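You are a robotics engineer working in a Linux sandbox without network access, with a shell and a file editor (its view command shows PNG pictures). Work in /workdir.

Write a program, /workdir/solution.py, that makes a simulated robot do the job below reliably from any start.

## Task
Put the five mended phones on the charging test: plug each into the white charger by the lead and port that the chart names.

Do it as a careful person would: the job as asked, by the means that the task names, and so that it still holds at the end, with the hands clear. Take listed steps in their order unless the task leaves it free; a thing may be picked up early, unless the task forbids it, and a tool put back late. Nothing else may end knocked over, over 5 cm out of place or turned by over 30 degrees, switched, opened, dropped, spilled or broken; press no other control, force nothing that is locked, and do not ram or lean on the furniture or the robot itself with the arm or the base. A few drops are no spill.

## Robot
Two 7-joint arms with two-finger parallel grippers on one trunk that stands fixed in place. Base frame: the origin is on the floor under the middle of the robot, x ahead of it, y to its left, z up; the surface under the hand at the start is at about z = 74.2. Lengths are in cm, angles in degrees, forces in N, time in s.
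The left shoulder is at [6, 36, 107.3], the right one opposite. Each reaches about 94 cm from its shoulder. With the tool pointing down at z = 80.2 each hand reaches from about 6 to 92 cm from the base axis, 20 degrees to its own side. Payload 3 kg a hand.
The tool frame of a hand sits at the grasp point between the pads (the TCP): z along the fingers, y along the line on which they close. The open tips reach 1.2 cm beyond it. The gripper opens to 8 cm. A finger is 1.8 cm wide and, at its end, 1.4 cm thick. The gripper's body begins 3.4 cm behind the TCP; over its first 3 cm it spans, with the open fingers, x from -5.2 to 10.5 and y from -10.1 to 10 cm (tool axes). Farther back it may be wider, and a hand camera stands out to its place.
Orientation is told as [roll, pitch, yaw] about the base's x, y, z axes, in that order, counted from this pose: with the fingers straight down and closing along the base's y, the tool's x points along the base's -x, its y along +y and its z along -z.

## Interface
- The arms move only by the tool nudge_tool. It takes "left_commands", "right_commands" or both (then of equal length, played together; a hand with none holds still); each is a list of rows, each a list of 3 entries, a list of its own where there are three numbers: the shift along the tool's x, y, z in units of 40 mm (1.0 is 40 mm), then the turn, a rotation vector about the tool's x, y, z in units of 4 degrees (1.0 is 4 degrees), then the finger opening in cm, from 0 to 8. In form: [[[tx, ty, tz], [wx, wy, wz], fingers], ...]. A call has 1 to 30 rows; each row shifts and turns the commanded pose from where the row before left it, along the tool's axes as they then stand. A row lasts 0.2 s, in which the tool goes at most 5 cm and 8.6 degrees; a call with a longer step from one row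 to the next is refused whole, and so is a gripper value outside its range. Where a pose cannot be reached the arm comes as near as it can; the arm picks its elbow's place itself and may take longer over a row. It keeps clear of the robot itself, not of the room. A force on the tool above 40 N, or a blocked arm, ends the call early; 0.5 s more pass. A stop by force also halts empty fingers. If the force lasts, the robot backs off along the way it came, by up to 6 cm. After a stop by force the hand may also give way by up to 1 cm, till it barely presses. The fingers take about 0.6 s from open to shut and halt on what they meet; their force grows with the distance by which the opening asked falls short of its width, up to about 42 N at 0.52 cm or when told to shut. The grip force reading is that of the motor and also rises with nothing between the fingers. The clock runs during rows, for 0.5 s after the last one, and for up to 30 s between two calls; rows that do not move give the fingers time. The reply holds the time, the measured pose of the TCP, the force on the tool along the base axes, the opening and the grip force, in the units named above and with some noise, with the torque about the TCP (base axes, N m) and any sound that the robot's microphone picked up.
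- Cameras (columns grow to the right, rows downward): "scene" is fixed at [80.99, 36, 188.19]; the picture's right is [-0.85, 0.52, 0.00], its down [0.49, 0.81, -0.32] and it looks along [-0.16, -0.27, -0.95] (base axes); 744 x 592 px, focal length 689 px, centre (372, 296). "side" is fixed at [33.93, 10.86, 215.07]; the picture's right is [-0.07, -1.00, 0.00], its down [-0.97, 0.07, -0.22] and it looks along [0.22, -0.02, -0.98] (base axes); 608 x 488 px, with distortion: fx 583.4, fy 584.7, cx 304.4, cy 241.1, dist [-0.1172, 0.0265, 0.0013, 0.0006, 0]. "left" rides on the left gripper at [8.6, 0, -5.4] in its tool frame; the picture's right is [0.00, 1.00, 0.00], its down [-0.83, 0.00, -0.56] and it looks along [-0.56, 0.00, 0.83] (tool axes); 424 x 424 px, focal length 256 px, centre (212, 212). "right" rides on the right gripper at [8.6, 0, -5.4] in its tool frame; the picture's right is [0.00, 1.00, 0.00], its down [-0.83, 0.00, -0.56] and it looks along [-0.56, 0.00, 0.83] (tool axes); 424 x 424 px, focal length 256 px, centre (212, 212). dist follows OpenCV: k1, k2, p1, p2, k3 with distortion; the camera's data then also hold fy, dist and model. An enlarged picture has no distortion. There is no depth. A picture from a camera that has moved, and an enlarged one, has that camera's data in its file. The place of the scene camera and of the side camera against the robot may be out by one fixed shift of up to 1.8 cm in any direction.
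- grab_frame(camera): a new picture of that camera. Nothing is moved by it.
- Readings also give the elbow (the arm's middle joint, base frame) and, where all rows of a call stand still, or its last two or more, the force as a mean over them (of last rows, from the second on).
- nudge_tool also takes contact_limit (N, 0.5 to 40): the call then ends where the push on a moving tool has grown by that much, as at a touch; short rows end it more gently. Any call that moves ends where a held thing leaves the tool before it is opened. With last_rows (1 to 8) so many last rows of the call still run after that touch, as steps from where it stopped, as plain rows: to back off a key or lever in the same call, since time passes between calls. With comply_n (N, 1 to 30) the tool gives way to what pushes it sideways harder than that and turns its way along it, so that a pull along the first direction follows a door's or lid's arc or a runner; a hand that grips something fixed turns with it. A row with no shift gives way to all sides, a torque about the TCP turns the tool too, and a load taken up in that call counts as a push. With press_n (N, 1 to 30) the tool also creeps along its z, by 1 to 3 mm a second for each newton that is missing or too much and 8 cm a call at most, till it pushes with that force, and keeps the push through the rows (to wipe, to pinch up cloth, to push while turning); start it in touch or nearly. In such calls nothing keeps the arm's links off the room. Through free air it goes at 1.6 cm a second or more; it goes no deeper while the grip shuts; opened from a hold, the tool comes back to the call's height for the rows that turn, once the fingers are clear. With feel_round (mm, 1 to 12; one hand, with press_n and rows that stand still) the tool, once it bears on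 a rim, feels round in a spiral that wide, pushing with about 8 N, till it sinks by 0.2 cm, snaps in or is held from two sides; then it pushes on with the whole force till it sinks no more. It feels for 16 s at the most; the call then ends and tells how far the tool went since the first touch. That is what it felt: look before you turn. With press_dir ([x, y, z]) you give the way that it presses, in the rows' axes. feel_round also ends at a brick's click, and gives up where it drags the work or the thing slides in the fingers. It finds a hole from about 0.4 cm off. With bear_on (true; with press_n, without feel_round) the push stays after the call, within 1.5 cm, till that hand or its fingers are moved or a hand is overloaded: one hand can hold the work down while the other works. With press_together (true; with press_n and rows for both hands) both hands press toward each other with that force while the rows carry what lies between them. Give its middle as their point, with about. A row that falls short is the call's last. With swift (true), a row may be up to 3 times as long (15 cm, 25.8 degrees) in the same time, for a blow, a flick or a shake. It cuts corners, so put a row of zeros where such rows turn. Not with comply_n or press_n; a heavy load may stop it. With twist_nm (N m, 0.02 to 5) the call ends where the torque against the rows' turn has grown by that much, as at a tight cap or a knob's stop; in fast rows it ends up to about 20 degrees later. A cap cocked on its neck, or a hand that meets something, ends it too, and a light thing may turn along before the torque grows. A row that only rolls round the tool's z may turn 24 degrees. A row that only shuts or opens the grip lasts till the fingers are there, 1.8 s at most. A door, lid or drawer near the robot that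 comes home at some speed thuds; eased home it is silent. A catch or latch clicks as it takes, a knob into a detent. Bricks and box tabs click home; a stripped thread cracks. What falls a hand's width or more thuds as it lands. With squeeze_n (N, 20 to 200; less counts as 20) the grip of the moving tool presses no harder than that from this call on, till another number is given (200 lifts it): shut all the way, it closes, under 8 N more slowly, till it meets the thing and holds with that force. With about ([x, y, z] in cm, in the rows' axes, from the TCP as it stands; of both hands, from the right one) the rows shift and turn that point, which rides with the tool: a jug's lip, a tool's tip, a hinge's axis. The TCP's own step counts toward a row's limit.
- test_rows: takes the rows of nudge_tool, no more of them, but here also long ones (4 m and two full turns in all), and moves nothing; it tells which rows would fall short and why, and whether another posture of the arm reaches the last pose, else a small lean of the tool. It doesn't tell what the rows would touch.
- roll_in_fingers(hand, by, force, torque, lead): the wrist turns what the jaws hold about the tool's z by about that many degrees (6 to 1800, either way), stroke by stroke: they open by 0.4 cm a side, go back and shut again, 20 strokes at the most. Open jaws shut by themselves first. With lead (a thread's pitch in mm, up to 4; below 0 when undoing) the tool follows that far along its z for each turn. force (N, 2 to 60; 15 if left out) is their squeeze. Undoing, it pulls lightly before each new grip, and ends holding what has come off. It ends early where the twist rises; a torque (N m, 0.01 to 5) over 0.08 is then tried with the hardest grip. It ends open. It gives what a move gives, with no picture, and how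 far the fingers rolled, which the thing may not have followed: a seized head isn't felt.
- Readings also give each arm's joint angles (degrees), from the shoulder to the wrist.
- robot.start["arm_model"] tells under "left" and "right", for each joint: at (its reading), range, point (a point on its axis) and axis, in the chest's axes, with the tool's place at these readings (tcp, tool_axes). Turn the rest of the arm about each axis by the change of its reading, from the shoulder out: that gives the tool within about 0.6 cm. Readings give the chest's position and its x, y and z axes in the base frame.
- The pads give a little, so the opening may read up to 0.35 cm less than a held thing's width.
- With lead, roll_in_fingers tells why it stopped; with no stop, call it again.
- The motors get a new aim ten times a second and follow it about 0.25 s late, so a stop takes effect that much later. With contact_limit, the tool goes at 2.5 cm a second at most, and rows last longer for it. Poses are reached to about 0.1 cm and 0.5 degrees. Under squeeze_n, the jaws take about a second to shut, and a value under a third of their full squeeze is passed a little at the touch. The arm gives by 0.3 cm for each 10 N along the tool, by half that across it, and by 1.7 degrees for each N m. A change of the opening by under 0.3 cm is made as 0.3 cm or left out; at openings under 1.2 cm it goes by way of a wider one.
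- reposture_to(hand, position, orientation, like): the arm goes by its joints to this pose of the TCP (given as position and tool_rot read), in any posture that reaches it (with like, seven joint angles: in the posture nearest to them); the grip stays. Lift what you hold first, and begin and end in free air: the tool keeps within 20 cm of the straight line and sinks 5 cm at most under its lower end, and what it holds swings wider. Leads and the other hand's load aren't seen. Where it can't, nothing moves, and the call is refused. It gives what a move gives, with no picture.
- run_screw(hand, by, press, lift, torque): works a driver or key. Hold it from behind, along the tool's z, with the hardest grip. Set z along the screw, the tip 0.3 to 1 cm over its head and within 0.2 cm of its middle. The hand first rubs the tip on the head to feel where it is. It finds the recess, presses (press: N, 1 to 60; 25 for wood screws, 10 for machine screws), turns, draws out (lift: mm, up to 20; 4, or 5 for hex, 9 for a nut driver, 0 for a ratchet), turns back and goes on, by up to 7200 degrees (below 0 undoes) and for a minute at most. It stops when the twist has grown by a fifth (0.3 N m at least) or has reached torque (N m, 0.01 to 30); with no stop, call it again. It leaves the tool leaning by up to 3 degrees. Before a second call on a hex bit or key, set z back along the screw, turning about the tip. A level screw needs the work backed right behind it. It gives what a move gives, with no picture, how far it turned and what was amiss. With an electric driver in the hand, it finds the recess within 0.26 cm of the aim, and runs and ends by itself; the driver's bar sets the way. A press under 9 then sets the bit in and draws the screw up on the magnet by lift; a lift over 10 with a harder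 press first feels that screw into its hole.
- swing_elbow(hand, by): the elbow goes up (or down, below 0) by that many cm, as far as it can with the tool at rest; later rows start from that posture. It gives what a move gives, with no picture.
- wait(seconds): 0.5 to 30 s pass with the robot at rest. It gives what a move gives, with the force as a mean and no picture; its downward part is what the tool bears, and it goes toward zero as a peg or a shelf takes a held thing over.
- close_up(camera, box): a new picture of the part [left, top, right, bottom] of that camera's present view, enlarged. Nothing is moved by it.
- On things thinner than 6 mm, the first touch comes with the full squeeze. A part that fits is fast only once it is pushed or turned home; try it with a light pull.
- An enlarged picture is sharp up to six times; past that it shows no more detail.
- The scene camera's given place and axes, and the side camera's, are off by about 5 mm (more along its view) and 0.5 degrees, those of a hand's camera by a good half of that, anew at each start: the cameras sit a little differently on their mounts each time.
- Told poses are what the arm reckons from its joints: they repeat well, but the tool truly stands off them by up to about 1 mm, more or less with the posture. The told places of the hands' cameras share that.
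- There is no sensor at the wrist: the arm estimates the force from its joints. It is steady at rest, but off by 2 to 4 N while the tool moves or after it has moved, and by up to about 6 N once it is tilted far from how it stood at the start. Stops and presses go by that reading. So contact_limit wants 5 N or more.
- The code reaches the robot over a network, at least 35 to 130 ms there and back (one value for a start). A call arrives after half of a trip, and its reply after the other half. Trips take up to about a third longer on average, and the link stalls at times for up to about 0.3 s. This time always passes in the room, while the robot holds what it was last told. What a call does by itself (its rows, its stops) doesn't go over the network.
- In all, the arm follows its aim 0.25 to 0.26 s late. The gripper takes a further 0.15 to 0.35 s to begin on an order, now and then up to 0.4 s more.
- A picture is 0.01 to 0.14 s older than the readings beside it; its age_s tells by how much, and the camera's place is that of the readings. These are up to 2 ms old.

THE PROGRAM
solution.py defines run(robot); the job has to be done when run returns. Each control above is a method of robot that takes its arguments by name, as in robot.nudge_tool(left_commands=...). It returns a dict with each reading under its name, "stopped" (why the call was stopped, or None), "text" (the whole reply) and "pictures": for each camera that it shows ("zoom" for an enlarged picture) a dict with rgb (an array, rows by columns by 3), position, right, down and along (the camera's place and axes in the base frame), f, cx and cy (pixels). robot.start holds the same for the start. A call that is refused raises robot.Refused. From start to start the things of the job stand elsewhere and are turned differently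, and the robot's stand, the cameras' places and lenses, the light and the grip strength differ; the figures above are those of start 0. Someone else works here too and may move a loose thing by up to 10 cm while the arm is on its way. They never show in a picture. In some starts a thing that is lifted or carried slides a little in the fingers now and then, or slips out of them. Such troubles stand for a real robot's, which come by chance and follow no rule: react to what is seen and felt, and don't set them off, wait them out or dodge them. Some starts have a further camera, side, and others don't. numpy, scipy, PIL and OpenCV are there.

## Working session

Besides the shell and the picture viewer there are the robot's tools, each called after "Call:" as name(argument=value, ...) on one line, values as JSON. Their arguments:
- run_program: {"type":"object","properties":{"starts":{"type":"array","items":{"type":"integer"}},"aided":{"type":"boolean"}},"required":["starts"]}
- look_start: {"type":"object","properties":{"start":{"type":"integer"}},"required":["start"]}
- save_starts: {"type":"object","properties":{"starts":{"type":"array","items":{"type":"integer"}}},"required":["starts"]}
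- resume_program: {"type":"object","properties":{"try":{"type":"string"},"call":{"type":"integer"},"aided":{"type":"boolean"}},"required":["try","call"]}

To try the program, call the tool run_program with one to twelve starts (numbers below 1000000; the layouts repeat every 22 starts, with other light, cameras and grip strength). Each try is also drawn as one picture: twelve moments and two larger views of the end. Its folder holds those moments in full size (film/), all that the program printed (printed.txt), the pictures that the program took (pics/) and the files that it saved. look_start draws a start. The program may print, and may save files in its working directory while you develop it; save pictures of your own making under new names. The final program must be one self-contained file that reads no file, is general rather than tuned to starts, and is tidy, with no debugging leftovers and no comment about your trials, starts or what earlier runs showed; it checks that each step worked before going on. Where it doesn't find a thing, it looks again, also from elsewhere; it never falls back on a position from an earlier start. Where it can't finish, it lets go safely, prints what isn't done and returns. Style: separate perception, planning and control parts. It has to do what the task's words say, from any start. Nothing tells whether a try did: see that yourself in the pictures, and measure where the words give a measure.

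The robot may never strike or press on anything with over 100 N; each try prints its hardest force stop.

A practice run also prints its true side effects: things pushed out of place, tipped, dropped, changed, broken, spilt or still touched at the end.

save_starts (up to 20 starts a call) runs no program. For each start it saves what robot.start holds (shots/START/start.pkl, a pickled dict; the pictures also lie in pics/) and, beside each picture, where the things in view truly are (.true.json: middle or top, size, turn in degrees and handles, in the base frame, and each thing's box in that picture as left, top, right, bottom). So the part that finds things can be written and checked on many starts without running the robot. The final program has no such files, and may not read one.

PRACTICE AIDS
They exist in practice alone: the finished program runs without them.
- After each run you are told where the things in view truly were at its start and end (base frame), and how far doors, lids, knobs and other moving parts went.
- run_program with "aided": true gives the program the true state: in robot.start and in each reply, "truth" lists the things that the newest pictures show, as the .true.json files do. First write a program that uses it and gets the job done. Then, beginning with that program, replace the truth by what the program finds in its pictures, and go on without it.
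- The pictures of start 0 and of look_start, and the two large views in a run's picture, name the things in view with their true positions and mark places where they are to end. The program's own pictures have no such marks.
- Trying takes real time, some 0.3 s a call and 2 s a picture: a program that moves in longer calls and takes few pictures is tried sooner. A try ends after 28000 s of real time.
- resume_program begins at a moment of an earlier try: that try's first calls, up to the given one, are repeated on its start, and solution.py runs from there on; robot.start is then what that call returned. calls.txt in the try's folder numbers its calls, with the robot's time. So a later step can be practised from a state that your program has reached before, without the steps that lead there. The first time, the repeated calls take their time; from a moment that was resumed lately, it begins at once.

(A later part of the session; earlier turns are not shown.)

```bash
cd /workdir && cat src/e_close.py src/f_plan.py
```

```text
def port_outline(size, gap):
    """Pairs of points just inside and outside of a port's opening, as (left, up)."""
    wide, high = np.array(size) / 2
    pairs = []
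    for side in (-1, 1):
        pairs += [((c, side * (high - gap)), (c, side * (high + gap)))
                  for c in np.linspace(-0.85, 0.85, 8) * wide]
        pairs += [((side * (wide - gap), h), (side * (wide + gap), h))
                  for h in np.linspace(-0.6, 0.6, 5) * high]
    return np.array(pairs).transpose(1, 0, 2)


def fit_port(views, kind, near, heading):
    """The middle of the port that two views agree on, and the fit in the poorer of them."""
    walls = [log_grey(view.smooth) + 1.5 * np.abs(view.colour) for view in views]
    axes = Rotation.from_euler("z", heading, degrees=True).as_matrix().T
    sight = (near - views[0].position) @ axes.T
    ways = np.array([sight / sight[0] @ axes, axes[1], axes[2]])

    def match(size, gap):
        inside, outside = port_outline(size, gap) @ axes[1:]

        def score(shifts):
            middles = (near + shifts @ ways)[:, None]
            return np.array([np.tanh(3 * (sample(wall, view.pixels(middles + outside))
                                          - sample(wall, view.pixels(middles + inside)))).mean(axis=1)
                             for view, wall in zip(views, walls)])
        return score

    fits = []
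    for size in kind.ports:
        rough, fine = match(size, 0.09), match(size, 0.035)
        shift, _ = climb(lambda s: rough(s).sum(axis=0), np.zeros(3),
                         [[(2.0, 0.25), (0.8, 0.08), (0.72, 0.08)]])
        shift, _ = climb(lambda s: fine(s).sum(axis=0), shift,
                         [[(0.4, 0.05), (0.1, 0.02), (0.1, 0.02)], [(0.06, 0.02), (0.02, 0.01), (0.02, 0.01)]])
        fits.append((near + shift @ ways, fine(shift[None]).min()))
    return max(fits, key=lambda fit: fit[1])


def fit_held_plug(tinted, kind, near, heading):
    """The middle of the plug between the fingers, how far its nose is up, and the fit.

    It is seen from behind and above, so three edges tell: its front, its shoulder and its heel.
    """
    long, wide, high = kind.length / 2, kind.width / 2, kind.height / 2
    beside_cord = np.outer([-1, 1], np.linspace(0.34, wide - 0.18, 4)).ravel()
    front, shoulder, heel = (np.column_stack([np.full(8, ahead), aside, np.full(8, up)])
                             for ahead, aside, up in ((long - 0.05, np.linspace(0.25 - wide, wide - 0.25, 8), high),
                                                      (-long, beside_cord, high - 0.03), (-long, beside_cord, -high)))
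    axes = Rotation.from_euler("z", heading, degrees=True).as_matrix().T
    sight = (near - tinted.view.position) @ axes.T * (1, 0, 1)
    sight /= np.linalg.norm(sight)
    ways = np.array([sight, (-sight[2], 0, sight[0])])
    rgb = np.log(tinted.view.smooth + 0.08)

    def read(image, edge, up, poses):
        turns = Rotation.from_euler("y", -poses[:, 2:], degrees=True).as_matrix()
        local = (poses[:, :2] @ ways)[:, None] + (edge + (0, 0, up)) @ turns.transpose(0, 2, 1)
        return tinted.read(image, near + local @ axes)

    def outline(poses):
        steps = [np.tanh(read(tinted.level, edge, -gap, poses) - read(tinted.level, edge, gap, poses))
                 for edge, gap in ((front, 0.07), (heel, -0.07))]
        return np.mean(steps, axis=(0, 2)) - 1 + read(tinted.solid, heel, 0.3, poses).mean(axis=1)

    def merit(poses):
        sharp = [np.tanh(2 * np.abs(read(rgb, edge, 0.025, poses) - read(rgb, edge, -0.025, poses)).sum(axis=-1))
                 for edge in (front, shoulder, heel)]
        unusual = np.sum((poses / (0.3, 0.6, 12)) ** 2, axis=1)
        return np.mean(sharp, axis=(0, 2)) + 0.6 * outline(poses) - 0.06 * np.sqrt(1 + 4 * unusual)

    pose, _ = climb(merit, np.zeros(3), [[(0.75, 0.25), (0.81, 0.03), (24, 1.5)],
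                                         [(0.2, 0.05), (0.03, 0.01), (1.5, 0.5)]])
    return near + pose[:2] @ ways @ axes, pose[2], outline(pose[None])[0]


def find_gap(view, station, lead, kind):
    """The plug at a port and how far it stands out of it; None if no plug shows there."""
    port, ahead = lead.plugged[kind], heading_vector(station.heading)
    face = port[:2]
    if kind is SMALL:
        face = find_phone_front(view, station.phones[lead.phone].colour, face, station.heading)
    if face is None:
        return None
    plug = fit_plug(Tinted(view, lead.colour), kind, face - (kind.length / 2 + 0.2) * ahead,
                    port[2] - kind.height / 2, 0.55, station.heading, 0)
    return (plug, (face - plug.xy) @ ahead - kind.length / 2) if plug.score > 0.35 else None


# ========================================================================== planning

GRASP_PITCH = -15.0
CORD_OPENING = 1.4
FINGER_THICKNESS = 1.45


@dataclass(frozen=True)
class Pose:
    """A pose of the TCP; a negative pitch tilts the fingers the way that the yaw points."""
    position: np.ndarray
    pitch: float
    yaw: float

    @property
    def axes(self):
        return tool_axes(self.pitch, self.yaw)

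    @property
    def along(self):
        pitch = np.radians(self.pitch)
        return lift(-np.sin(pitch) * heading_vector(self.yaw), -np.cos(pitch))

    def moved(self, ahead=0.0, left=0.0, up=0.0):
        """Shifted level along and across its own yaw, and upward."""
        shift = ahead * heading_vector(self.yaw) + left * heading_vector(self.yaw + 90)
        return replace(self, position=self.position + lift(shift, up))

    def toward(self, heading, distance):
        return replace(self, position=self.position + lift(distance * heading_vector(heading), 0))

    def at(self, z):
        return replace(self, position=lift(self.position, z))


REST = {"left": Pose(np.array([32.0, 39.0, 138.0]), 0.0, 0.0),
        "right": Pose(np.array([32.0, -45.0, 138.0]), 0.0, 0.0)}


def touch_height(pitch):
    """How far above a surface the TCP is when the finger tips touch it."""
    return 1.2 * np.cos(np.radians(pitch)) + 0.9 * abs(np.sin(np.radians(pitch)))


def hold_of(kind):
    """Where the middle of a plug's body lies from the TCP, ahead and up, when held to plug in."""
    return 1.62 - kind.length / 2, kind.height / 2 - touch_height(GRASP_PITCH) - 0.06


def plug_grasp(kind, middle, heading):
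    """The pose that holds a level plug, whose body has that middle, for plugging in."""
    ahead, up = hold_of(kind)
    return Pose(np.asarray(middle), GRASP_PITCH, heading).moved(-ahead, up=-up)


def seated_grasp(kind, port, heading):
    return plug_grasp(kind, port, heading).moved(-kind.length / 2)


@dataclass(frozen=True)
class Grip:
    """How the hand stands to what it takes: its pitch, its turn, and how far back the TCP is."""
    pitch: float
    turn: float
    back: float

    def pose(self, xy, heading):
        return Pose(lift(xy, MAT_Z + touch_height(self.pitch)), self.pitch, heading + self.turn).moved(-self.back)


CARRYING_GRIPS = [Grip(pitch, turn, -1.2 * np.sin(np.radians(pitch)))
                  for turn in (0.0, 180.0) for pitch in (GRASP_PITCH, 0.0)]


def plugging_grip(kind):
    return Grip(GRASP_PITCH, 0.0, hold_of(kind)[0])


class Reach:
    """What each arm can get to, with its wrist's turn kept between the stops."""

    def __init__(self, start):
        models = start["arm_model"]
        self.shoulders = {hand: np.add(start["chest position"], models[hand]["point"][0]) for hand in HANDS}
        self.stops = {hand: np.array(models[hand]["range"][-1]) for hand in HANDS}

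    def wrist(self, hand, pose):
        return pose.position - 20.7 * pose.along - self.shoulders[hand]

    def twist(self, hand, pose):
        """How far the wrist is turned from the middle of its range, and the yaw of that middle."""
        wrist = self.wrist(hand, pose)
        middle = np.degrees(np.arctan2(wrist[..., 1], wrist[..., 0])) + self.stops[hand].mean()
        return wrap(pose.yaw - middle), middle

    def yaw(self, hand, pose):
        """The pose's yaw, counted so that the wrist passes no stop between any two of them."""
        return sum(self.twist(hand, pose))

    def margin(self, hand, pose):
        """Room to spare in cm, with 4 degrees at the wrist counted as one; below 0 out of reach."""
        wrist, along = self.wrist(hand, pose), pose.along
        depth = np.sum(wrist * along, axis=-1)
        across = np.linalg.norm(wrist - depth[..., None] * along, axis=-1)
        turn = np.ptp(self.stops[hand]) / 2 - np.abs(self.twist(hand, pose)[0])
        resting = REST[HANDS[1 - HANDS.index(hand)]].position
        apart = np.linalg.norm(self.shoulders[hand] + wrist - resting, axis=-1)
        return np.minimum.reduce([71.9 - np.hypot(depth, across - 8.8), turn / 4, apart - 30])

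    def best_hand(self, pose, liked=None):
        return max(HANDS, key=lambda hand: min(self.margin(hand, pose), 6) + (hand == liked))


def box_points(xs, ys, zs):
    return grid(*(np.linspace(a, b, int(abs(b - a) / 1.5) + 2) for a, b in (xs, ys, zs)))


HAND_POINTS = np.vstack([
    box_points((-0.9, 0.9), (-2.7, 2.7), (1.2, 0)),
    box_points((-1.3, 1.3), (-3.9, 3.9), (-1.5, -3.4)),
    box_points((-1.9, 1.9), (-10.2, 10.2), (-3.4, -4.5)),
    box_points((-3.2, 3.2), (-10.2, 10.2), (-5.5, -7)),
    box_points((-5.2, -2.5), (-1.7, 1.7), (-3.8, -6.5)),
    box_points((6.8, 11.8), (-2.2, 2.2), (-3.8, -6.5)),
    grid(np.array([-9, 9]), np.array([-9, 9]), np.array([-21])),
])


def obstacles(station, leads):
    """The boxes that the hand must not meet, with the feet, the chart, the wall and the next bench."""
    boxes = fixed_boxes(station, leads)
    boxes += [(far, near, right - 2, left + 2, MAT_Z + 0.8) for far, near, right, left, _ in boxes[:2]]
    boxes += [(-99, RACK[0] + 3, -99, 99, 150), (-99, 99, 52, 99, 150), (-99, 23, -99, -38, MAT_Z + 3.5)]
    for out, aside in station.local([phone.front for phone in station.phones]):
        boxes.append((0, out, aside - 3.2, aside + 3.2, PHONE_TOP))
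    return boxes


def loop_boxes(station, leads):
    """The boxes in which the cords of these leads hang once both of their ends are plugged in."""
    boxes = []
    for lead in leads:
        right, left = sorted(station.local(lead.port(kind, station))[1] for kind in KINDS)
        spread = max(1, 4 - (left - right) / 2)
        boxes += [(0, near, right - spread, left + spread, MAT_Z + height)
                  for near, height in ((9, 6.3), (13, 4.8), (21, 2.8))]
    return boxes


def hand_fits(station, boxes, pose):
    points = pose.position + HAND_POINTS @ pose.axes.T
    out, aside = station.local(points).T[:, :, None]
    far, near, right, left, top = np.reshape(boxes, (-1, 5)).T
    beside = np.maximum.reduce([far - out, out - near, right - aside, aside - left]) > 0.6
    return np.all(beside | (points[:, 2:] > top + 0.35))


def finger_room(scene, lead, xy, heading, width, opening):
    """How far the cords and plugs round a grasp keep from the patch that the fingers sweep."""
    axes = np.column_stack([heading_vector(heading), heading_vector(heading + 90)])
    own, others = (np.abs((points - xy) @ axes) for points in (scene.clutter[lead], scene.others(lead)))
    points = np.vstack([own[own[:, 1] > width / 2 + 0.65], others])
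    return np.max(points - (1.0, opening / 2 + FINGER_THICKNESS), axis=1).min(initial=9)


def crowding(room):
    return 28 * ramp(room, 0.1, -0.4) + 2 * ramp(room, 1.0, 0.1)


@dataclass
class Step:
    """Take a lead at xy and plug it in, or lay it down at goal; by_cord is how far behind the plug."""
    cost: float
    lead: Lead
    kind: PlugKind
    hand: str
    grip: Grip
    xy: np.ndarray
    heading: float
    by_cord: float = 0.0
    goal: Pose = None

    @property
    def grasp(self):
        return self.grip.pose(self.xy, self.heading)


def cheapest(steps):
    return min(filter(None, steps), key=lambda step: step.cost, default=None)


class Planner:
    """Chooses the next step, and steers round what has gone wrong before.

    Leads that lie on top, or before the charger, come first. A finished lead hangs in a loop
    that a hand could catch in, so all small plugs are laid clear of the loops before the first.
    """

    EASY = 8.0
    HOPELESS = 99.0

    def __init__(self, reach):
        self.reach = reach
        self.tried, self.failed = [], []

    def choose(self, scene, station, leads, kind, busy_hand):
        """The best step for the loose plugs of one kind, or None."""
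        self.scene, self.station, self.leads, self.busy_hand = scene, station, leads, busy_hand
        self.boxes = obstacles(station, leads)
        self.loops = loop_boxes(station, [lead for lead in leads if SMALL in lead.plugged])
        loose = [lead for lead in leads if kind not in lead.plugged]
        direct = {lead: cheapest(self.plug_ins(lead, kind)) for lead in loose}
        awkward = [lead for lead in loose if not self.is_ready(direct[lead])]
        steps = [cheapest(self.shifts(lead, kind)) for lead in awkward]
        for lead, step in direct.items():
            too_soon = kind is SMALL and any(other is not lead for other in awkward)
            steps.append(step and replace(step, cost=step.cost + 35 * too_soon))
        return cheapest(replace(step, cost=step.cost + self.rank(step.lead, kind)) for step in steps if step)

    def note(self, step, worked):
        self.tried.append((step.lead, step.kind, step.goal is None))
        if not worked:
            self.failed.append(step.xy)

    def is_ready(self, step):
        if step is None or step.cost > self.EASY:
            return False
        loops = loop_boxes(self.station, [lead for lead in self.leads if lead is not step.lead])
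        return step.kind is LARGE or hand_fits(self.station, loops, step.grasp)

    def rank(self, lead, kind):
        """What it costs to deal with this lead before the others."""
        away = distances(self.station.place(15.0, 0.0), self.scene.cords[lead, kind][:, :2])
        return 5 * self.scene.burden(lead, kind) + (18 * ramp(away, 3, 16) if kind is LARGE else 0)

    def priced(self, step):
        tries = self.tried.count((step.lead, step.kind, step.goal is None))
        failures = sum(np.linalg.norm(xy - step.xy) < 1.5 for xy in self.failed)
        in_loop = not hand_fits(self.station, self.loops, step.grasp)
        extra = 3 * tries + 12 * failures + in_loop * (25 if step.goal else 6) + 0.4 * (step.hand != self.busy_hand)
        return replace(step, cost=step.cost + extra)

    def plugging_hands(self, lead, kind):
        seated = seated_grasp(kind, lead.port(kind, self.station), self.station.heading)
        margins = {hand: self.reach.margin(hand, seated) for hand in HANDS}
        return [hand for hand in HANDS if margins[hand] >= min(2.5, max(margins.values()))]

    def allowed(self, hand, pose):
        return (min(self.reach.margin(hand, pose), self.reach.margin(hand, pose.moved(up=8))) > 1
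                and hand_fits(self.station, self.boxes, pose))

    def plug_grasps(self, lead, kind, hands, grips):
        plug = self.scene.plugs.get((lead, kind))
        if plug is None:
            return []
        room = finger_room(self.scene, lead, plug.xy, plug.heading, kind.width, kind.width + 0.8)
        cost = crowding(room) + 10 * ramp(plug.score, 0.7, 0.5)
        steps = [Step(cost, lead, kind, hand, grip, plug.xy, plug.heading) for hand, grip in product(hands, grips)]
        return [step for step in steps if self.allowed(step.hand, step.grasp)]

    def cord_grasps(self, lead, kind):
        cord, steps = self.scene.cords[lead, kind], []
        for index in range(2, len(cord) - 2, 2):
            piece, xy, length = cord[index - 2:index + 3], cord[index, :2], cord[index, 4]
            if 1.9 < length < 22 and piece[:, 3].min() > 0.25:
                heading = heading_of(heading_vector(piece[:, 2]).sum(axis=0))
                room = finger_room(self.scene, lead, xy, heading, CORD_THICKNESS, CORD_OPENING)
                steps += [Step(2 + 0.7 * length + crowding(room), lead, kind, hand, grip, xy, heading, length)
                          for hand, grip in product(HANDS, CARRYING_GRIPS)]
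        return [step for step in steps if self.allowed(step.hand, step.grasp)]

    def plug_ins(self, lead, kind):
        steps = self.plug_grasps(lead, kind, self.plugging_hands(lead, kind), [plugging_grip(kind)])
        return [self.priced(step) for step in steps]

    def shifts(self, lead, kind):
        spots, cost = self.spots(lead, kind)
        steps = self.plug_grasps(lead, kind, HANDS, CARRYING_GRIPS) + self.cord_grasps(lead, kind)
        return [self.priced(step) for step in (self.with_goal(step, spots, cost) for step in steps) if step]

    def spots(self, lead, kind):
        """Rows of (x, y, heading) where a plug could be laid, and how poor each is."""
        station, scene = self.station, self.scene
        out, aside, turn = grid(np.arange(14.0, 38, 1.5), span(30, 1.5), span(80, 40)).T
        xy, heading = station.place(out, aside), station.heading + turn
        rest_of_lead = scene.cords.get((lead, other_end(kind)), np.empty((0, 5)))[:16, :2]
        body = placed(grid(span(2, 1), np.zeros(1)), xy, heading)
        room = distances(body, np.vstack([scene.others(lead), rest_of_lead])).min(axis=1)
        cost = 14 * ramp(room, 3.4, 0.8) + 2 * ramp(room, 6, 3.4)
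        reach = np.max([self.reach.margin(hand, plugging_grip(kind).pose(xy, heading))
                        for hand in self.plugging_hands(lead, kind)], axis=0)
        cost += 6 * ramp(reach, 8, 2) + self.HOPELESS * (reach < 2)
        if (lead, kind) in scene.plugs:
            way = np.linalg.norm(xy - scene.plugs[lead, kind].xy, axis=1)
            cost += 0.07 * way * (kind is LARGE) + 6 * ramp(way, 5, 2)
        if kind is LARGE:
            cost += 0.12 * np.abs(out - 18) + np.abs(turn) / 30
        else:
            cost += self.lane_cost(lead, xy, heading)
        return np.column_stack([xy, heading]), cost

    def lane_cost(self, lead, xy, heading):
        """A small plug lies best beyond the loops, before its phone, its cord drawn out clear."""
        station = self.station
        out, aside = station.local(xy).T
        socket, phone = (station.local(lead.port(kind, station))[1] for kind in KINDS)
        cost = 12 * ramp(np.maximum(out - 21, np.abs(aside) - 24), 5, 3) + 0.12 * np.abs(aside - 1.4 * phone)
        cost += 1.5 * ((heading - station.heading) * (phone - socket) < 0)
        start = station.place(CHARGER[1] + LARGE.length + STRAIN_RELIEF, socket)
        line = np.linspace(start, xy - 5 * heading_vector(heading), 14, axis=1)
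        plugs = [plug.xy for (owner, _), plug in self.scene.plugs.items() if owner is not lead]
        passing = distances(line, np.reshape(plugs, (-1, 2))).min(axis=1)
        return cost + 7 * ramp(passing, 4.5, 2) + 0.25 * np.maximum(25 - np.linalg.norm(line[:, -1] - start, axis=1), 0)

    def with_goal(self, step, spots, cost):
        """The step that lays what is grasped down so that the plug comes to the best spot."""
        kind, heading = step.kind, spots[:, 2]
        behind = step.by_cord + STRAIN_RELIEF + kind.length / 2 if step.by_cord else 0
        xy = spots[:, :2] - behind * heading_vector(heading)
        goals = step.grip.pose(xy, heading)
        turn = np.abs(self.reach.yaw(step.hand, goals) - self.reach.yaw(step.hand, step.grasp))
        cost = cost + 0.006 * turn + 6 * (turn > 200) + step.grip.turn / 360
        cost += self.HOPELESS * ((self.reach.margin(step.hand, goals) < 3) | (self.station.local(xy)[:, 0] > 40))
        if other_end(kind) in step.lead.plugged:
            bend = xy - (3 if step.by_cord else 5) * heading_vector(heading)
            stretch = np.linalg.norm(bend - step.lead.anchor(other_end(kind), self.station)[:2], axis=1)
            cost += self.HOPELESS * (stretch + step.by_cord > CORD_LENGTH - 5.5)
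        for index in np.argsort(cost)[:8]:
            goal = step.grip.pose(xy[index], heading[index])
            if cost[index] < self.HOPELESS and hand_fits(self.station, self.boxes + self.loops, goal):
                return replace(step, cost=step.cost + self.EASY + cost[index], goal=goal)
        return None
```

```bash
cd /workdir && cat src/g_control.py; cat dev/wrap.py dev/build.sh; df -h /workdir | tail -1; nproc
```

```text
# =========================================================================== control

TRAVEL_Z = PHONE_TOP + 5.0


class Arms:
    """Moves the hands; one works while the other rests."""

    def __init__(self, robot):
        self.robot, self.state = robot, robot.start
        self.reach = Reach(robot.start)
        self.fingers = {hand: 8.0 for hand in HANDS}
        self.hand = HANDS[0]

    def reading(self, name):
        return self.state[f"{self.hand}_{name}"]

    def pose(self):
        _, pitch, yaw = self.reading("tool_rot")
        return Pose(np.array(self.reading("position"), float), pitch, yaw)

    def still(self, count):
        return [[[0, 0, 0], [0, 0, 0], self.fingers[self.hand]]] * count

    def rows(self, targets, stride):
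        """Rows that lead from the present pose through the targets, a stride at a time."""
        last = self.pose()
        position, axes = last.position, tool_axes(last.pitch, last.yaw, self.reading("tool_rot")[0])
        rows = []
        for target in targets:
            start, end = (np.array([*pose.position, pose.pitch, self.reach.yaw(self.hand, pose)])
                          for pose in (last, target))
            count = max(np.linalg.norm((end - start)[:3]) / stride, np.linalg.norm((end - start)[3:]) / 7.5, 1)
            for point in np.linspace(start, end, int(np.ceil(count)) + 1)[1:]:
                new_axes = tool_axes(*point[3:])
                shift = (point[:3] - position) @ axes
                turn = Rotation.from_matrix(axes.T @ new_axes).as_rotvec(degrees=True)
                rows.append([(shift / 4).tolist(), (turn / 4).tolist(), self.fingers[self.hand]])
                position, axes = point[:3], new_axes
            last = target
        return rows

    def play(self, rows, **options):
        """Play rows on the working hand; gives why they were stopped, or None."""
        for first in range(0, len(rows), 30):
            self.state = self.robot.nudge_tool(**{f"{self.hand}_commands": rows[first:first + 30]}, **options)
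            if self.state["stopped"]:
                return self.state["stopped"]
        return None

    def go(self, *targets, stride=4.0, **options):
        stopped = self.play(self.rows(targets, stride) + self.still(1), **options)
        if stopped:
            raise Trouble(f"a move was stopped: {stopped}")
        pose, target = self.pose(), targets[-1]
        if np.linalg.norm(pose.position - target.position) > 0.7 or abs(wrap(pose.yaw - target.yaw)) > 4:
            raise Trouble("the hand fell short of a pose")

    def settle(self, target):
        for _ in range(2):
            if np.linalg.norm(self.pose().position - target.position) > 0.05:
                self.go(target)

    def travel(self, target):
        """Go to a pose in free air, above everything on the table."""
        here = self.pose()
        rise = [here.at(TRAVEL_Z)] if here.position[2] < TRAVEL_Z - 0.5 else []
        drop = [target.at(TRAVEL_Z)] if target.position[2] < TRAVEL_Z - 0.5 else []
        self.go(*rise, *drop, target)

    def rest(self):
        if np.linalg.norm(self.pose().position - REST[self.hand].position) > 1:
            self.travel(REST[self.hand])

    def use(self, hand):
        if hand != self.hand:
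            self.rest()
            self.hand = hand

    def grip(self, opening):
        """Open or shut the fingers at rest; gives the opening that they come to."""
        self.fingers[self.hand] = opening
        self.play(self.still(4))
        return self.reading("opening")

    def touch_down(self, pose):
        """Sink onto the table under a pose; gives how far above the mat the tips touched."""
        level = MAT_Z + touch_height(pose.pitch)
        for _ in range(3):
            before = self.pose().position[2]
            if not self.play(self.rows([pose.at(level - MAT_THICKNESS - 0.5)], 0.11), contact_limit=7):
                break
            if not level + 0.12 < self.pose().position[2] < before - 0.08:
                break
        return self.pose().position[2] - level

    def press(self, heading, force, search):
        """Push level along a heading, feeling round for a way in; gives whether something snapped."""
        way = lift(heading_vector(heading), 0) @ self.pose().axes
        self.play(self.still(5), press_n=force, press_dir=way.tolist(), feel_round=search)
        return "heard: snap" in self.state["text"]


class Eyes:
    """Takes pictures with the working hand's camera, corrected for its mount and its colour cast."""

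    def __init__(self, arms):
        self.arms, self.robot = arms, arms.robot
        self.lenses = {hand: View.of(arms.robot.start["pictures"][hand]) for hand in HANDS}
        self.places = {hand: CAMERA_PLACE for hand in HANDS}
        self.whites = {hand: np.ones(3) for hand in HANDS}

    def take(self, box=None):
        hand = self.arms.hand
        if box is None:
            view = View.of(self.robot.grab_frame(camera=hand)["pictures"][hand])
        else:
            view = View.of(self.robot.close_up(camera=hand, box=[int(edge) for edge in box])["pictures"]["zoom"])
        shift = (self.places[hand] - CAMERA_PLACE) @ CAMERA_AXES.T @ view.axes
        return replace(view, rgb=(view.rgb / self.whites[hand]).astype(np.float32), position=view.position + shift)

    def calibrate(self, opening):
        hand, size = self.arms.hand, len(self.lenses[self.arms.hand].rgb)
        self.whites[hand] = self.whites[hand] * white_of(self.take().rgb)
        self.places[hand] = find_camera_place(self.take(np.array([1, 2, 3, 4]) * size / 4), opening)

    def detailed(self, parts):
        """The whole view, put together from parts by parts enlarged pictures."""
        whole = self.take()
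        side = -(-len(whole.rgb) // parts)
        starts = np.round(np.linspace(0, len(whole.rgb) - side, parts))
        return View.joined(whole, [self.take([x, y, x + side, y + side]) for y, x in grid(starts, starts)])

    def close(self, point, radius):
        """An enlarged picture of what lies within a radius of a point."""
        pose, lens = self.arms.pose(), self.lenses[self.arms.hand]
        local = (point - pose.position) @ pose.axes
        middle = in_tool_frame(lens, self.places[self.arms.hand]).pixels(local)
        half = int(np.clip(radius * lens.focal / np.linalg.norm(local - CAMERA_PLACE), 36, 200))
        x, y = np.clip(middle, half, len(lens.rgb) - half).astype(int)
        return self.take([x - half, y - half, x + half, y + half])


def first_that_works(attempt, options):
    """The result of the first option that gives no trouble."""
    trouble = Trouble("there is no way to try")
    for option in options:
        try:
            return attempt(option)
        except Trouble as error:
            trouble = error
    raise trouble


class Job:
    """The whole job, step by step."""

    ROUNDS = 60
    PUSH = 25.0
    SNAG = 9.0
    LOOSE = 0.2

    def __init__(self, robot):
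        self.arms = Arms(robot)
        self.eyes = Eyes(self.arms)
        self.reach = self.arms.reach
        self.planner = Planner(self.reach)
        self.station, self.leads = None, []
        self.taken_from = None

    # Looking round

    def look_from(self, pose, parts, fingers):
        self.arms.use(self.reach.best_hand(pose, self.arms.hand))
        self.arms.fingers[self.arms.hand] = fingers
        self.arms.travel(pose)
        return self.eyes.detailed(parts)

    def over_station(self, out, aside, height, pitch):
        return Pose(lift(self.station.place(out, aside), MAT_Z + height), pitch, self.station.heading)

    def calibrate(self, hand):
        def attempt(option):
            opening, pitch = option
            self.arms.travel(Pose(REST[hand].position * (1.1, 0.8, 0), pitch, 0.0).at(MAT_Z + 28))
            self.eyes.calibrate(self.arms.grip(opening))

        self.arms.use(hand)
        first_that_works(attempt, [(3.6, 10.0), (2.4, 25.0), (3.0, -10.0)])

    def find_phones(self):
        places = [(52, 6, 112), (45, 0, 112), (58, 12, 110), (50, -10, 114), (50, 22, 114), (38, 6, 116)]
        poses = [Pose(np.array(place, float), -5.0, 0.0) for place in places]
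        return first_that_works(lambda pose: find_station(self.look_from(pose, 2, 8.0)), poses)

    def read_orders(self):
        def attempt(places):
            near, far = (self.over_station(*place) for place in places)
            glyphs, sockets = find_charger_numbers(self.look_from(near, 2, 8.0), self.station)
            return match_chart(read_chart(self.look_from(far, 2, 8.0)), self.station, glyphs, sockets)

        charger = [(12, 0, 22, 0), (15, 4, 26, 0), (10, -4, 20, -5)]
        chart = [(15, 0, 30, -35), (13, 6, 30, -38), (13, -6, 30, -38), (20, 0, 34, -32)]
        return first_that_works(attempt, zip(charger * 4, chart * 3))

    def next_step(self, kind):
        """Look the table over, from elsewhere too while a plug is missing, and choose a step."""
        options = []
        for out, aside in ((19.5, 0), (21, 17), (21, -17), (33, 0)):
            view = self.look_from(self.over_station(out, aside, 37, 22), 3, 0.0)
            scene = Scene(view, self.station, self.leads)
            step = self.planner.choose(scene, self.station, self.leads, kind, self.arms.hand)
            missing = sum(kind not in lead.plugged and (lead, kind) not in scene.plugs for lead in self.leads)
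            if step and not missing:
                return step
            options.append(step and replace(step, cost=step.cost + 30 * missing))
        return cheapest(options)

    # Taking and laying down

    def aim(self, step):
        """Look closely at what is to be grasped, and give the pose that grasps it."""
        hovers = [replace(step.grasp.moved(2, up=10), pitch=0.0), step.grasp.moved(up=10)]
        self.arms.travel(next((pose for pose in hovers if self.reach.margin(step.hand, pose) > 1), hovers[-1]))
        tinted = Tinted(self.eyes.close(lift(step.xy, MAT_Z + 0.4), 4.5), step.lead.colour)
        if step.by_cord:
            xy, heading, score = fit_cord(tinted, step.xy, step.heading)
        else:
            plug = fit_plug(tinted, step.kind, step.xy, MAT_Z, 0.8, step.heading, 12)
            xy, heading, score = plug.xy, plug.heading, plug.score
        if score < 0.4:
            raise Trouble("the lead is not where it was seen")
        return step.grip.pose(xy, heading)

    def take(self, step):
        arms = self.arms
        arms.use(step.hand)
        arms.fingers[step.hand] = CORD_OPENING if step.by_cord else step.kind.width + 0.8
        grasp = self.aim(step)
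        arms.go(grasp.at(TRAVEL_Z - 1), grasp.moved(up=3))
        arms.go(grasp.moved(up=0.9), stride=0.7, contact_limit=10)
        if arms.touch_down(grasp) > 0.22:
            raise Trouble("something lies under the fingers")
        arms.go(arms.pose().moved(up=0.02 if step.by_cord else 0.08))
        arms.grip(0.0)
        self.check_hold(step)
        self.taken_from = arms.pose()

    def check_hold(self, step):
        width = CORD_THICKNESS if step.by_cord else step.kind.width
        if not width - 0.3 < self.arms.reading("opening") < width + 0.07:
            raise Trouble(f"the fingers hold {self.arms.reading('opening')} cm, not {width} cm")

    def carry(self, step, target):
        """Lift what is held to the height of a pose and take it there, minding for snags."""
        here = self.arms.pose()
        from_under_rack = np.clip(8 - self.station.local(here.position)[0], 0, 4)
        raised = here.toward(self.station.heading, -from_under_rack).at(target.position[2])
        self.arms.go(raised, target, stride=0.9, contact_limit=self.SNAG)
        self.check_hold(step)

    def lay_down(self, pose):
        self.arms.play(self.arms.rows([pose.moved(up=0.6)], 0.5) + self.arms.still(1), contact_limit=self.SNAG)
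        self.arms.play(self.arms.rows([pose.moved(up=0.12)], 0.12) + self.arms.still(1), contact_limit=self.SNAG)
        self.release(0.8)

    def release(self, room):
        self.taken_from = None
        self.arms.grip(max(self.arms.reading("opening") + room, CORD_OPENING))
        self.arms.go(self.arms.pose().moved(up=3), stride=1.0)

    def shift(self, step):
        """Lay a plug elsewhere; one that hangs from its cord lands first and is drawn straight."""
        above = step.goal.toward(step.goal.yaw - step.grip.turn, min(step.by_cord, 8))
        self.carry(step, above.moved(up=6.5 + min(step.by_cord, 3)))
        self.lay_down(step.goal)

    # Plugging in

    def measure(self, step, port):
        """See the port and the held plug; gives the port and the pose that seats the plug."""
        arms, kind, heading = self.arms, step.kind, self.station.heading
        stage = seated_grasp(kind, port, heading).moved(-9.0 if kind is LARGE else -5.0)
        inward = -1 if self.station.local(port)[1] > 0 else 1
        sides = [stage.moved(2, 6.5 * inward, 4), stage.moved(2, 3.5 * inward, 7), stage.moved(0, -6 * inward, 4)]

        def attempt(side):
            self.carry(step, side)
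            beside = self.eyes.close(port, 3.0)
            arms.go(stage.moved(up=3), stage, stride=1.0)
            self.check_hold(step)
            found, score = fit_port([self.eyes.close(port, 2.2), beside], kind, port, heading)
            if score < 0.4:
                raise Trouble("the port does not show")
            return found

        port = first_that_works(attempt, sides)
        pose, (ahead, up) = arms.pose(), hold_of(kind)
        usual = pose.moved(ahead, up=up).position
        tinted = Tinted(self.eyes.close(usual, 1.9), step.lead.colour)
        middle, nose_up, score = fit_held_plug(tinted, kind, usual, pose.yaw)
        if score < 0.1 or abs(nose_up) > 16:
            raise Trouble("the plug sits badly in the fingers")
        level = Pose(port, pose.pitch + nose_up, heading).moved(-kind.length / 2)
        return port, replace(level, position=level.position - level.axes @ pose.axes.T @ (middle - pose.position))

    def seat(self, kind, seated, search):
        """Push the plug on till it goes no farther; gives how far short it is, or None if not in."""
        heading, snapped, short = self.station.heading, False, np.inf
        for width in (search, 2, 2):
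            snapped |= self.arms.press(heading, self.PUSH, width)
            before, short = short, (seated.position - self.arms.pose().position)[:2] @ heading_vector(heading)
            if before - short < 0.12 or (not snapped and short > kind.metal - 0.15):
                break
        return short if short < (0.4 if snapped else 0.2) and (snapped or short > -0.3) else None

    def plug_in(self, step):
        arms, kind = self.arms, step.kind
        port = step.lead.port(kind, self.station)
        for search in (4, 6, 6):
            port, seated = self.measure(step, port)
            before = seated.moved(-kind.metal - 0.55)
            arms.go(arms.pose().moved(up=1.5), before.moved(-0.4, up=1.5), before.moved(-0.4), before, stride=1.0)
            arms.settle(before)
            short = self.seat(kind, seated, search)
            self.check_hold(step)
            if short is not None:
                step.lead.plugged[kind] = port + lift(heading_vector(seated.yaw), 0) * max(-short - 0.4, 0)
                self.release(0.72)
                return
            arms.go(arms.pose().moved(-1.0), before.moved(-1.0), before.moved(-3, up=2), stride=0.5)
        raise Trouble("the plug does not go in")

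    def push_home(self, lead, plug):
        """Grasp a plug that stands out of its port and push it the rest of the way."""
        arms, kind = self.arms, plug.kind
        grasp = plug_grasp(kind, lift(plug.xy, lead.plugged[kind][2]), self.station.heading)
        arms.use(self.reach.best_hand(grasp, arms.hand))
        arms.fingers[arms.hand] = kind.width + 0.65
        arms.travel(grasp.moved(up=3))
        arms.go(grasp, stride=0.4, contact_limit=8)
        if abs(arms.grip(0.0) - kind.width) < 0.3:
            arms.press(self.station.heading, self.PUSH, 2)
        self.release(0.72)

    def inspect(self, lead, kind):
        """The plug at a port and how far it stands out, seen from the side; or None."""
        port, heading = lead.plugged[kind], self.station.heading
        middle = port - lift(heading_vector(heading), 0) * kind.length / 2
        hand = self.reach.best_hand(seated_grasp(kind, port, heading), self.arms.hand)
        side = -1 if hand == "left" else 1
        self.arms.use(hand)
        self.arms.fingers[hand] = 4.0
        for turn, pitch, ahead in ((90, -5, 2), (60, -15, 2), (30, -15, 1), (0, -15, 0), (0, -15, -3)):
            pose = Pose(middle, pitch, heading + side * turn).moved(ahead, up=11)
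            if self.reach.margin(hand, pose) > 1:
                self.arms.travel(pose)
                seen = find_gap(self.eyes.close(middle, 5.0), self.station, lead, kind)
                if seen:
                    return seen
        return None

    def check_plugs(self, kind):
        """Look at each plug of a kind in its port; gives whether all were found fully home."""
        sound = True
        leads = [lead for lead in self.leads if kind in lead.plugged]
        for lead in sorted(leads, key=lambda lead: -self.station.local(lead.plugged[kind])[1]):
            seen = self.inspect(lead, kind)
            if seen is None:
                del lead.plugged[kind]
            elif seen[1] > self.LOOSE:
                self.push_home(lead, seen[0])
            sound &= seen is not None and seen[1] <= self.LOOSE
        return sound

    # The order of the work

    def carry_out(self, step):
        try:
            self.take(step)
            if step.goal:
                self.shift(step)
            else:
                self.plug_in(step)
        except Trouble:
            self.planner.note(step, worked=False)
            raise
        self.planner.note(step, worked=True)

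    def let_go(self):
        """Put whatever is still held back where it was taken from, and lift the hand."""
        arms, place = self.arms, self.taken_from
        if place and arms.reading("opening") > 0.05:
            height = max(arms.pose().position[2], MAT_Z + 8)
            if not arms.play(arms.rows([arms.pose().at(height), place.at(height)], 0.9), contact_limit=20):
                arms.play(arms.rows([place.moved(up=0.3)], 0.4) + arms.still(1), contact_limit=self.SNAG)
        if place or arms.pose().position[2] < TRAVEL_Z - 1:
            self.taken_from = None
            arms.grip(max(arms.reading("opening") + 0.7, CORD_OPENING))
            arms.play(arms.rows([arms.pose().at(TRAVEL_Z)], 1.0))

    def loose_ends(self):
        return [(lead, kind) for kind in KINDS for lead in self.leads if kind not in lead.plugged]

    def work(self):
        """Gives whether all ten plugs were seen to be home at the end."""
        for hand in HANDS:
            self.calibrate(hand)
        self.station = self.find_phones()
        self.leads = self.read_orders()
        charger_checked, idle = False, 0
        for _ in range(self.ROUNDS):
            loose = self.loose_ends()
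            try:
                if not loose:
                    if self.check_plugs(SMALL) and self.check_plugs(LARGE):
                        return True
                    continue
                step = self.next_step(loose[0][1])
                idle = 0 if step else idle + 1
                if step and step.kind is SMALL and not step.goal and not charger_checked:
                    charger_checked = True
                    if not self.check_plugs(LARGE):
                        continue
                if step:
                    self.carry_out(step)
                elif idle == 2:
                    break
            except Trouble as trouble:
                print(f"Trying again: {trouble}")
                self.let_go()
        return False


def run(robot):
    job = Job(robot)
    try:
        done = job.work()
    except (Trouble, robot.Refused) as trouble:
        print(f"Stopped: {trouble}")
        done = False
        job.let_go()
    try:
        job.arms.rest()
    except Trouble as trouble:
        print(f"The hand did not get to its rest: {trouble}")
    if done:
        print("All five phones are plugged in as the chart says.")
    for lead, kind in job.loose_ends():
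        print(f"Not done: the {kind.name} plug of the lead for phone {lead.phone + 1} from the left.")
    if not done and not job.loose_ends():
        print("Not done: the plugs were not all seen to be home.")


# ---- dev wrapper
import pickle as _pk, time as _tm, traceback as _tb
_LOG=open('log.txt','w'); _N=[0]; _T={}; _JOB=[None]; _CALL=[0]
_NAMES={'green':131,'red':1,'yellow':49,'blue':-137}
def _nm(c):
    c=chroma(c)
    return 'white' if abs(c)<.2 else min(_NAMES,key=lambda n:abs(wrap(np.degrees(np.angle(c))-_NAMES[n])))
def _log(*a):
    j=_JOB[0]; _LOG.write(f"[{_CALL[0]} {j.arms.state['t'] if j else 0:.0f}s] "+' '.join(str(np.round(x,2).tolist()) if isinstance(x,(np.ndarray,np.floating,float)) else str(x) for x in a)+'\n'); _LOG.flush()
def _pack(v):
    k=max(float(v.rgb.max()),1e-3)
    return dict(png=cv2.imencode('.png',np.round(np.clip(v.rgb/k,0,1)*255).astype(np.uint8),[cv2.IMWRITE_PNG_COMPRESSION,1])[1],k=k,position=v.position,axes=v.axes,focal=v.focal,centre=v.centre)
def _dump(tag,views,**k):
    _N[0]+=1; j=_JOB[0]
    st=j.station and dict(origin=j.station.origin,heading=j.station.heading,phones=[(p.front,p.colour) for p in j.station.phones])
    _pk.dump(dict(k,views=[_pack(v) for v in views],truth=dict(_T),station=st,hand=j.arms.hand,state={a:b for a,b in j.arms.state.items() if a not in('pictures','truth')},call=_CALL[0],
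        leads=[(l.colour,l.phone,l.socket,{q.name:p for q,p in l.plugged.items()}) for l in j.leads]),open(f'd{_N[0]:03d}_{tag}.pkl','wb'))
    return f'd{_N[0]:03d}'
def _true(name,kind,near=0):
    for n,t in _T.items():
        if name in n and 'plug' in n and ('large' in n)==(kind is LARGE) and t['_call']>=_CALL[0]-1:
            h=t['yaw']+90
            if near is not None and abs(wrap(h-near))>100: h+=180
            return np.array(t['centre'])-lift(kind.metal/2*heading_vector(h),0),h,t['tilt']
class _Robot:
    def __init__(s,r): s.r=r; s.start=r.start; s.Refused=r.Refused
    def __getattr__(s,n):
        f=getattr(s.r,n)
        def g(**k):
            r=f(**k); _CALL[0]+=1
            for t in r.get('truth') or []: _T[t['name']]=dict(t,_call=_CALL[0])
            if n=='nudge_tool':
                h=_JOB[0].arms.hand
                ex=[l[:230] for l in r['text'].split('\n') if not l.startswith(('left_','right_','t:','chest')) and 'joints allow' not in l and l.strip() and not l.startswith('stops so far')]
                ex=[l.replace('the commanded pose is now the measured one','').replace("the commanded pose now lies on the row's line, as far along as the tool got",'').replace('the force on the tool changed by as much as was asked','contact').replace('it sank and bears again, or is held from two sides','sank').replace('tool went since the first touch','went') for l in ex]
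                if k.get('contact_limit')==7 and len(ex)==1 and 'contact' in ex[0]: ex=[]
                o={a:b for a,b in k.items() if 'commands' not in a and a!='press_dir'}
                if ex or 'press_n' in o: _log('   .',h[0],o,r[h+'_position'],r[h+'_tool_rot'],'F',r[h+'_force'],r[h+'_opening'],ex)
            return r
        return g
_T0=Tinted.__init__
def _ti(s,view,colour): _T0(s,view,colour); s.name=_nm(colour); s.colour=colour
Tinted.__init__=_ti
_S0=Scene.__init__
def _sc(s,view,station,leads):
    t=_tm.process_time(); _S0(s,view,station,leads)
    o=[]
    for l in leads:
        for k in KINDS:
            if k in l.plugged: continue
            p=s.plugs.get((l,k)); tr=[t for n,t in _T.items() if _nm(l.colour) in n and 'plug' in n and ('large' in n)==(k is LARGE) and t['_call']>=_CALL[0]-10]
            e=''
            if p and tr:
                d=np.linalg.norm(p.ahead(k.metal/2)-tr[0]['centre'][:2]); a=abs(wrap(2*(p.heading-tr[0]['yaw']-90)))/2
                if d>.7 or a>10: e=f' !ERR {d:.1f} {a:.0f}'
            if not p and tr: e=f" !true {station.local(tr[0]['centre']).round(1)} z{tr[0]['centre'][2]} t{tr[0]['tilt']}"
            o.append(f"{_nm(l.colour)[0]}{k.name[0].upper()}"+(f"({station.local(p.xy)[0]:.0f},{station.local(p.xy)[1]:.0f},{p.heading:.0f}|{p.score:.2f})" if p else '(-)')+e)
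    _log('SCENE',_dump('scene',[view]),' '.join(o),f'cpu{_tm.process_time()-t:.1f}')
Scene.__init__=_sc
_C0=Job.carry_out
def _co(s,step):
    _log('STEP',_nm(step.lead.colour),step.kind.name,step.hand,'cost',float(step.cost),'cord',step.by_cord,'at',s.station.local(step.xy),'pitch/turn/head',step.grip.pitch,step.grip.turn,round(wrap(step.heading)),'goal',step.goal and (s.station.local(step.goal.position).round(1).tolist(),round(wrap(step.goal.yaw-step.grip.turn))))
    try: _C0(s,step)
    except Trouble as e: _log('TROUBLE',e); raise
Job.carry_out=_co
_A0=Job.aim
def _aim(s,step):
    c0=s.eyes.close; V=[]
    s.eyes.close=lambda *a:(V.append(c0(*a)),V[-1])[1]
    try: g=_A0(s,step)
    finally:
        del s.eyes.close
        if V: d=_dump('aim',V,colour=step.lead.colour,kind=step.kind.name,xy=step.xy,heading=step.heading,by_cord=step.by_cord)
    t=_true(_nm(step.lead.colour),step.kind,step.heading)
    if t and not step.by_cord:
        t=(t[0],t[1],t[2]); q=step.grip.pose(t[0][:2],t[1]); _log('  aim',d,'err',((g.position-q.position)@tool_axes(0,t[1]+180))[:2],round(wrap(g.yaw-t[1])),'z',t[0][2],'tilt',t[2])
    else: _log('  aim',d)
    return g
Job.aim=_aim
_D0=Arms.touch_down
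def _td(s,pose):
    r=_D0(s,pose); _log('  touch',float(r)); return r
Arms.touch_down=_td
_G0=Arms.grip
def _gr(s,o):
    r=_G0(s,o)
    if o==0: _log('  grip',r,s.reading('grip_force'))
    return r
Arms.grip=_gr
_P0=fit_port
def fit_port(views,kind,near,heading):
    r=_P0(views,kind,near,heading); _log('  port',_dump('port',views,kind=kind.name,near=near,heading=heading),r[0],'moved',r[0]-near,'score',r[1]); return r
_H0=fit_held_plug
def fit_held_plug(ti,kind,near,heading):
    r=_H0(ti,kind,near,heading); t=_true(ti.name,kind)
    _log('  held',_dump('held',[ti.view],colour=ti.colour,kind=kind.name,near=near,heading=heading),r[0]-near,'up',r[1],'score',r[2],*(('true',t[0]-near,'yaw',wrap(t[1]),'tilt',t[2]) if t else ())); return r
_F0=find_gap
def find_gap(view,station,lead,kind):
    r=_F0(view,station,lead,kind); t=_true(_nm(lead.colour),kind)
    _log('  gap',_dump('gap',[view],colour=lead.colour,kind=kind.name),_nm(lead.colour),kind.name,r and (round(float(r[1]),2),round(r[0].score,2)),*(('true',t[0]+[kind.length/2,0,0],'port',lead.plugged[kind]) if t else ())); return r
_J0=Job.__init__
def _ji(s,robot): _J0(s,robot); _JOB[0]=s
Job.__init__=_ji
_R0=Job.read_orders
def _ro(s):
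    s.leads=_R0(s); _log('ORDERS',s.station.origin,s.station.heading,s.station.local([p.front for p in s.station.phones])[:,0],[(_nm(l.colour),int(l.phone),s.station.local(l.socket).round(1).tolist()) for l in s.leads],'cam',[((s.eyes.places[h]-CAMERA_PLACE)@CAMERA_AXES.T).round(2).tolist() for h in HANDS]); return s.leads
Job.read_orders=_ro
_S1=Job.seat
def _se(s,kind,seated,search):
    r=_S1(s,kind,seated,search); _log('  seat',r if r is None else float(r),'off',s.arms.pose().position-seated.position); return r
Job.seat=_se
_L0=Job.let_go
_TR=[0]
def _lg(s):
    _L0(s); _TR[0]+=1
    if _TR[0]==9: _log('DEV ABORT'); raise Trouble('dev abort')
Job.let_go=_lg
_PH=Job.push_home
def _ph(s,lead,plug): _log('PUSH_HOME',_nm(lead.colour),plug.kind.name); _PH(s,lead,plug)
Job.push_home=_ph
Job.ROUNDS=36
_run0=run
def run(robot):
    t=_tm.time()
    try: _run0(_Robot(robot))
    except Exception:
        _log('CRASH',_tb.format_exc()); print(_tb.format_exc()[-700:])
    _log('END real',round(_tm.time()-t),'cpu',round(_tm.process_time()))
#!/bin/bash
# build.sh [dev]
cd /workdir; cat src/[a-z]_*.py > solution.py
[ "$1" = dev ] && cat dev/wrap.py >> solution.py
python -c "import ast;ast.parse(open('solution.py').read())" && python -m pyflakes solution.py 2>/dev/null | head; wc -l solution.py
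/dev/vda        252G  3.0G   79G   4% /
2
```

```bash
cd /workdir && dev/build.sh dev && cat dev/lib.py dev/see.py dev/track.py dev/t7.py
```

```text
1740 solution.py
import glob,pickle,sys,time
exec(''.join(open(f).read() for f in sorted(glob.glob('/workdir/src/[a-z]_*.py'))))
def load(path):
    d=pickle.load(open(path,'rb'))
    whole=View.of(d['full']); tiles=[View.of(t) for t in d['tiles']]
    v=View.joined(whole,tiles) if len(tiles)>1 else tiles[0]
    d['whole']=whole; d['T']={t['name']:t for t in d['truth'] or []}
    return v,d
S17=[23,25,27,30,34,39,41,42]
def bgr(rgb,flip=True):
    a=np.clip(rgb*255,0,255).astype(np.uint8)
    if a.ndim==2: a=np.dstack([a]*3)
    a=a[...,::-1]
    return np.ascontiguousarray(a[::-1,::-1] if flip else a)
def sheet(ims,cols,w,path='/workdir/v/t.png'):
    ims=[cv2.resize(i,(w,int(w*i.shape[0]/i.shape[1])),interpolation=cv2.INTER_AREA) for i in ims]
    h=max(i.shape[0] for i in ims); ims=[np.pad(i,((0,h-i.shape[0]),(0,0),(0,0))) for i in ims]
    ims+=[ims[0]*0]*(-len(ims)%cols)
    cv2.imwrite(path,np.vstack([np.hstack(ims[i:i+cols]) for i in range(0,len(ims),cols)]))
def unpack(p):
    rgb=cv2.imdecode(p['png'],cv2.IMREAD_COLOR).astype(np.float32)/255*p['k']
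    return View(rgb,p['position'],p['axes'],p['focal'],p['centre'])
def dump(run,n):
    f=glob.glob(f'/workdir/runs/{run}/d{n:03d}_*.pkl')[0]
    d=pickle.load(open(f,'rb')); d['views']=[unpack(p) for p in d['views']]; d['view']=d['views'][0]
    s=d['station']
    if s: d['station']=Station(s['origin'],s['heading'],[Phone(*p) for p in s['phones']])
    d['leads']=[Lead(c,p,s,{(LARGE if k=='large' else SMALL):v for k,v in pl.items()}) for c,p,s,pl in d['leads']]
    if 'kind' in d: d['kind']=LARGE if d['kind']=='large' else SMALL
    return d
_NAMES={'green':131,'red':1,'yellow':49,'blue':-137}
def nm(c):
    c=chroma(c)
    return 'white' if abs(c)<.2 else min(_NAMES,key=lambda n:abs(wrap(np.degrees(np.angle(c))-_NAMES[n])))
import sys
exec(open('/workdir/dev/lib.py').read())
run=sys.argv[1]; cols=int(sys.argv[2]); w=int(sys.argv[3]); ims=[]
for n in sys.argv[4:]:
    d=dump(run,int(n))
    for v in d['views']:
        i=bgr(v.rgb); i=cv2.resize(i,(w,int(w*i.shape[0]/i.shape[1])),interpolation=cv2.INTER_AREA); cv2.putText(i,n,(5,20),0,.6,(0,255,255),2); ims.append(i)
sheet(ims,cols,w)
import sys,glob,pickle
run=sys.argv[1]; last={}
for f in sorted(glob.glob(f'/workdir/runs/{run}/d*.pkl'))[:int(sys.argv[3]) if len(sys.argv)>3 else 999]:
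    d=pickle.load(open(f,'rb'))
    for n,t in d['truth'].items():
        if sys.argv[2] in n and 'plug' in n:
            c=(tuple(t['centre']),t['yaw'],t['tilt'])
            if last.get(n)!=c and t['centre'][2]>76.2: print(f.split('/')[-1],t['_call'],n,c)
            last[n]=c
exec(open('/workdir/dev/t4.py').read().split('ims.append(np.hstack')[0])
```

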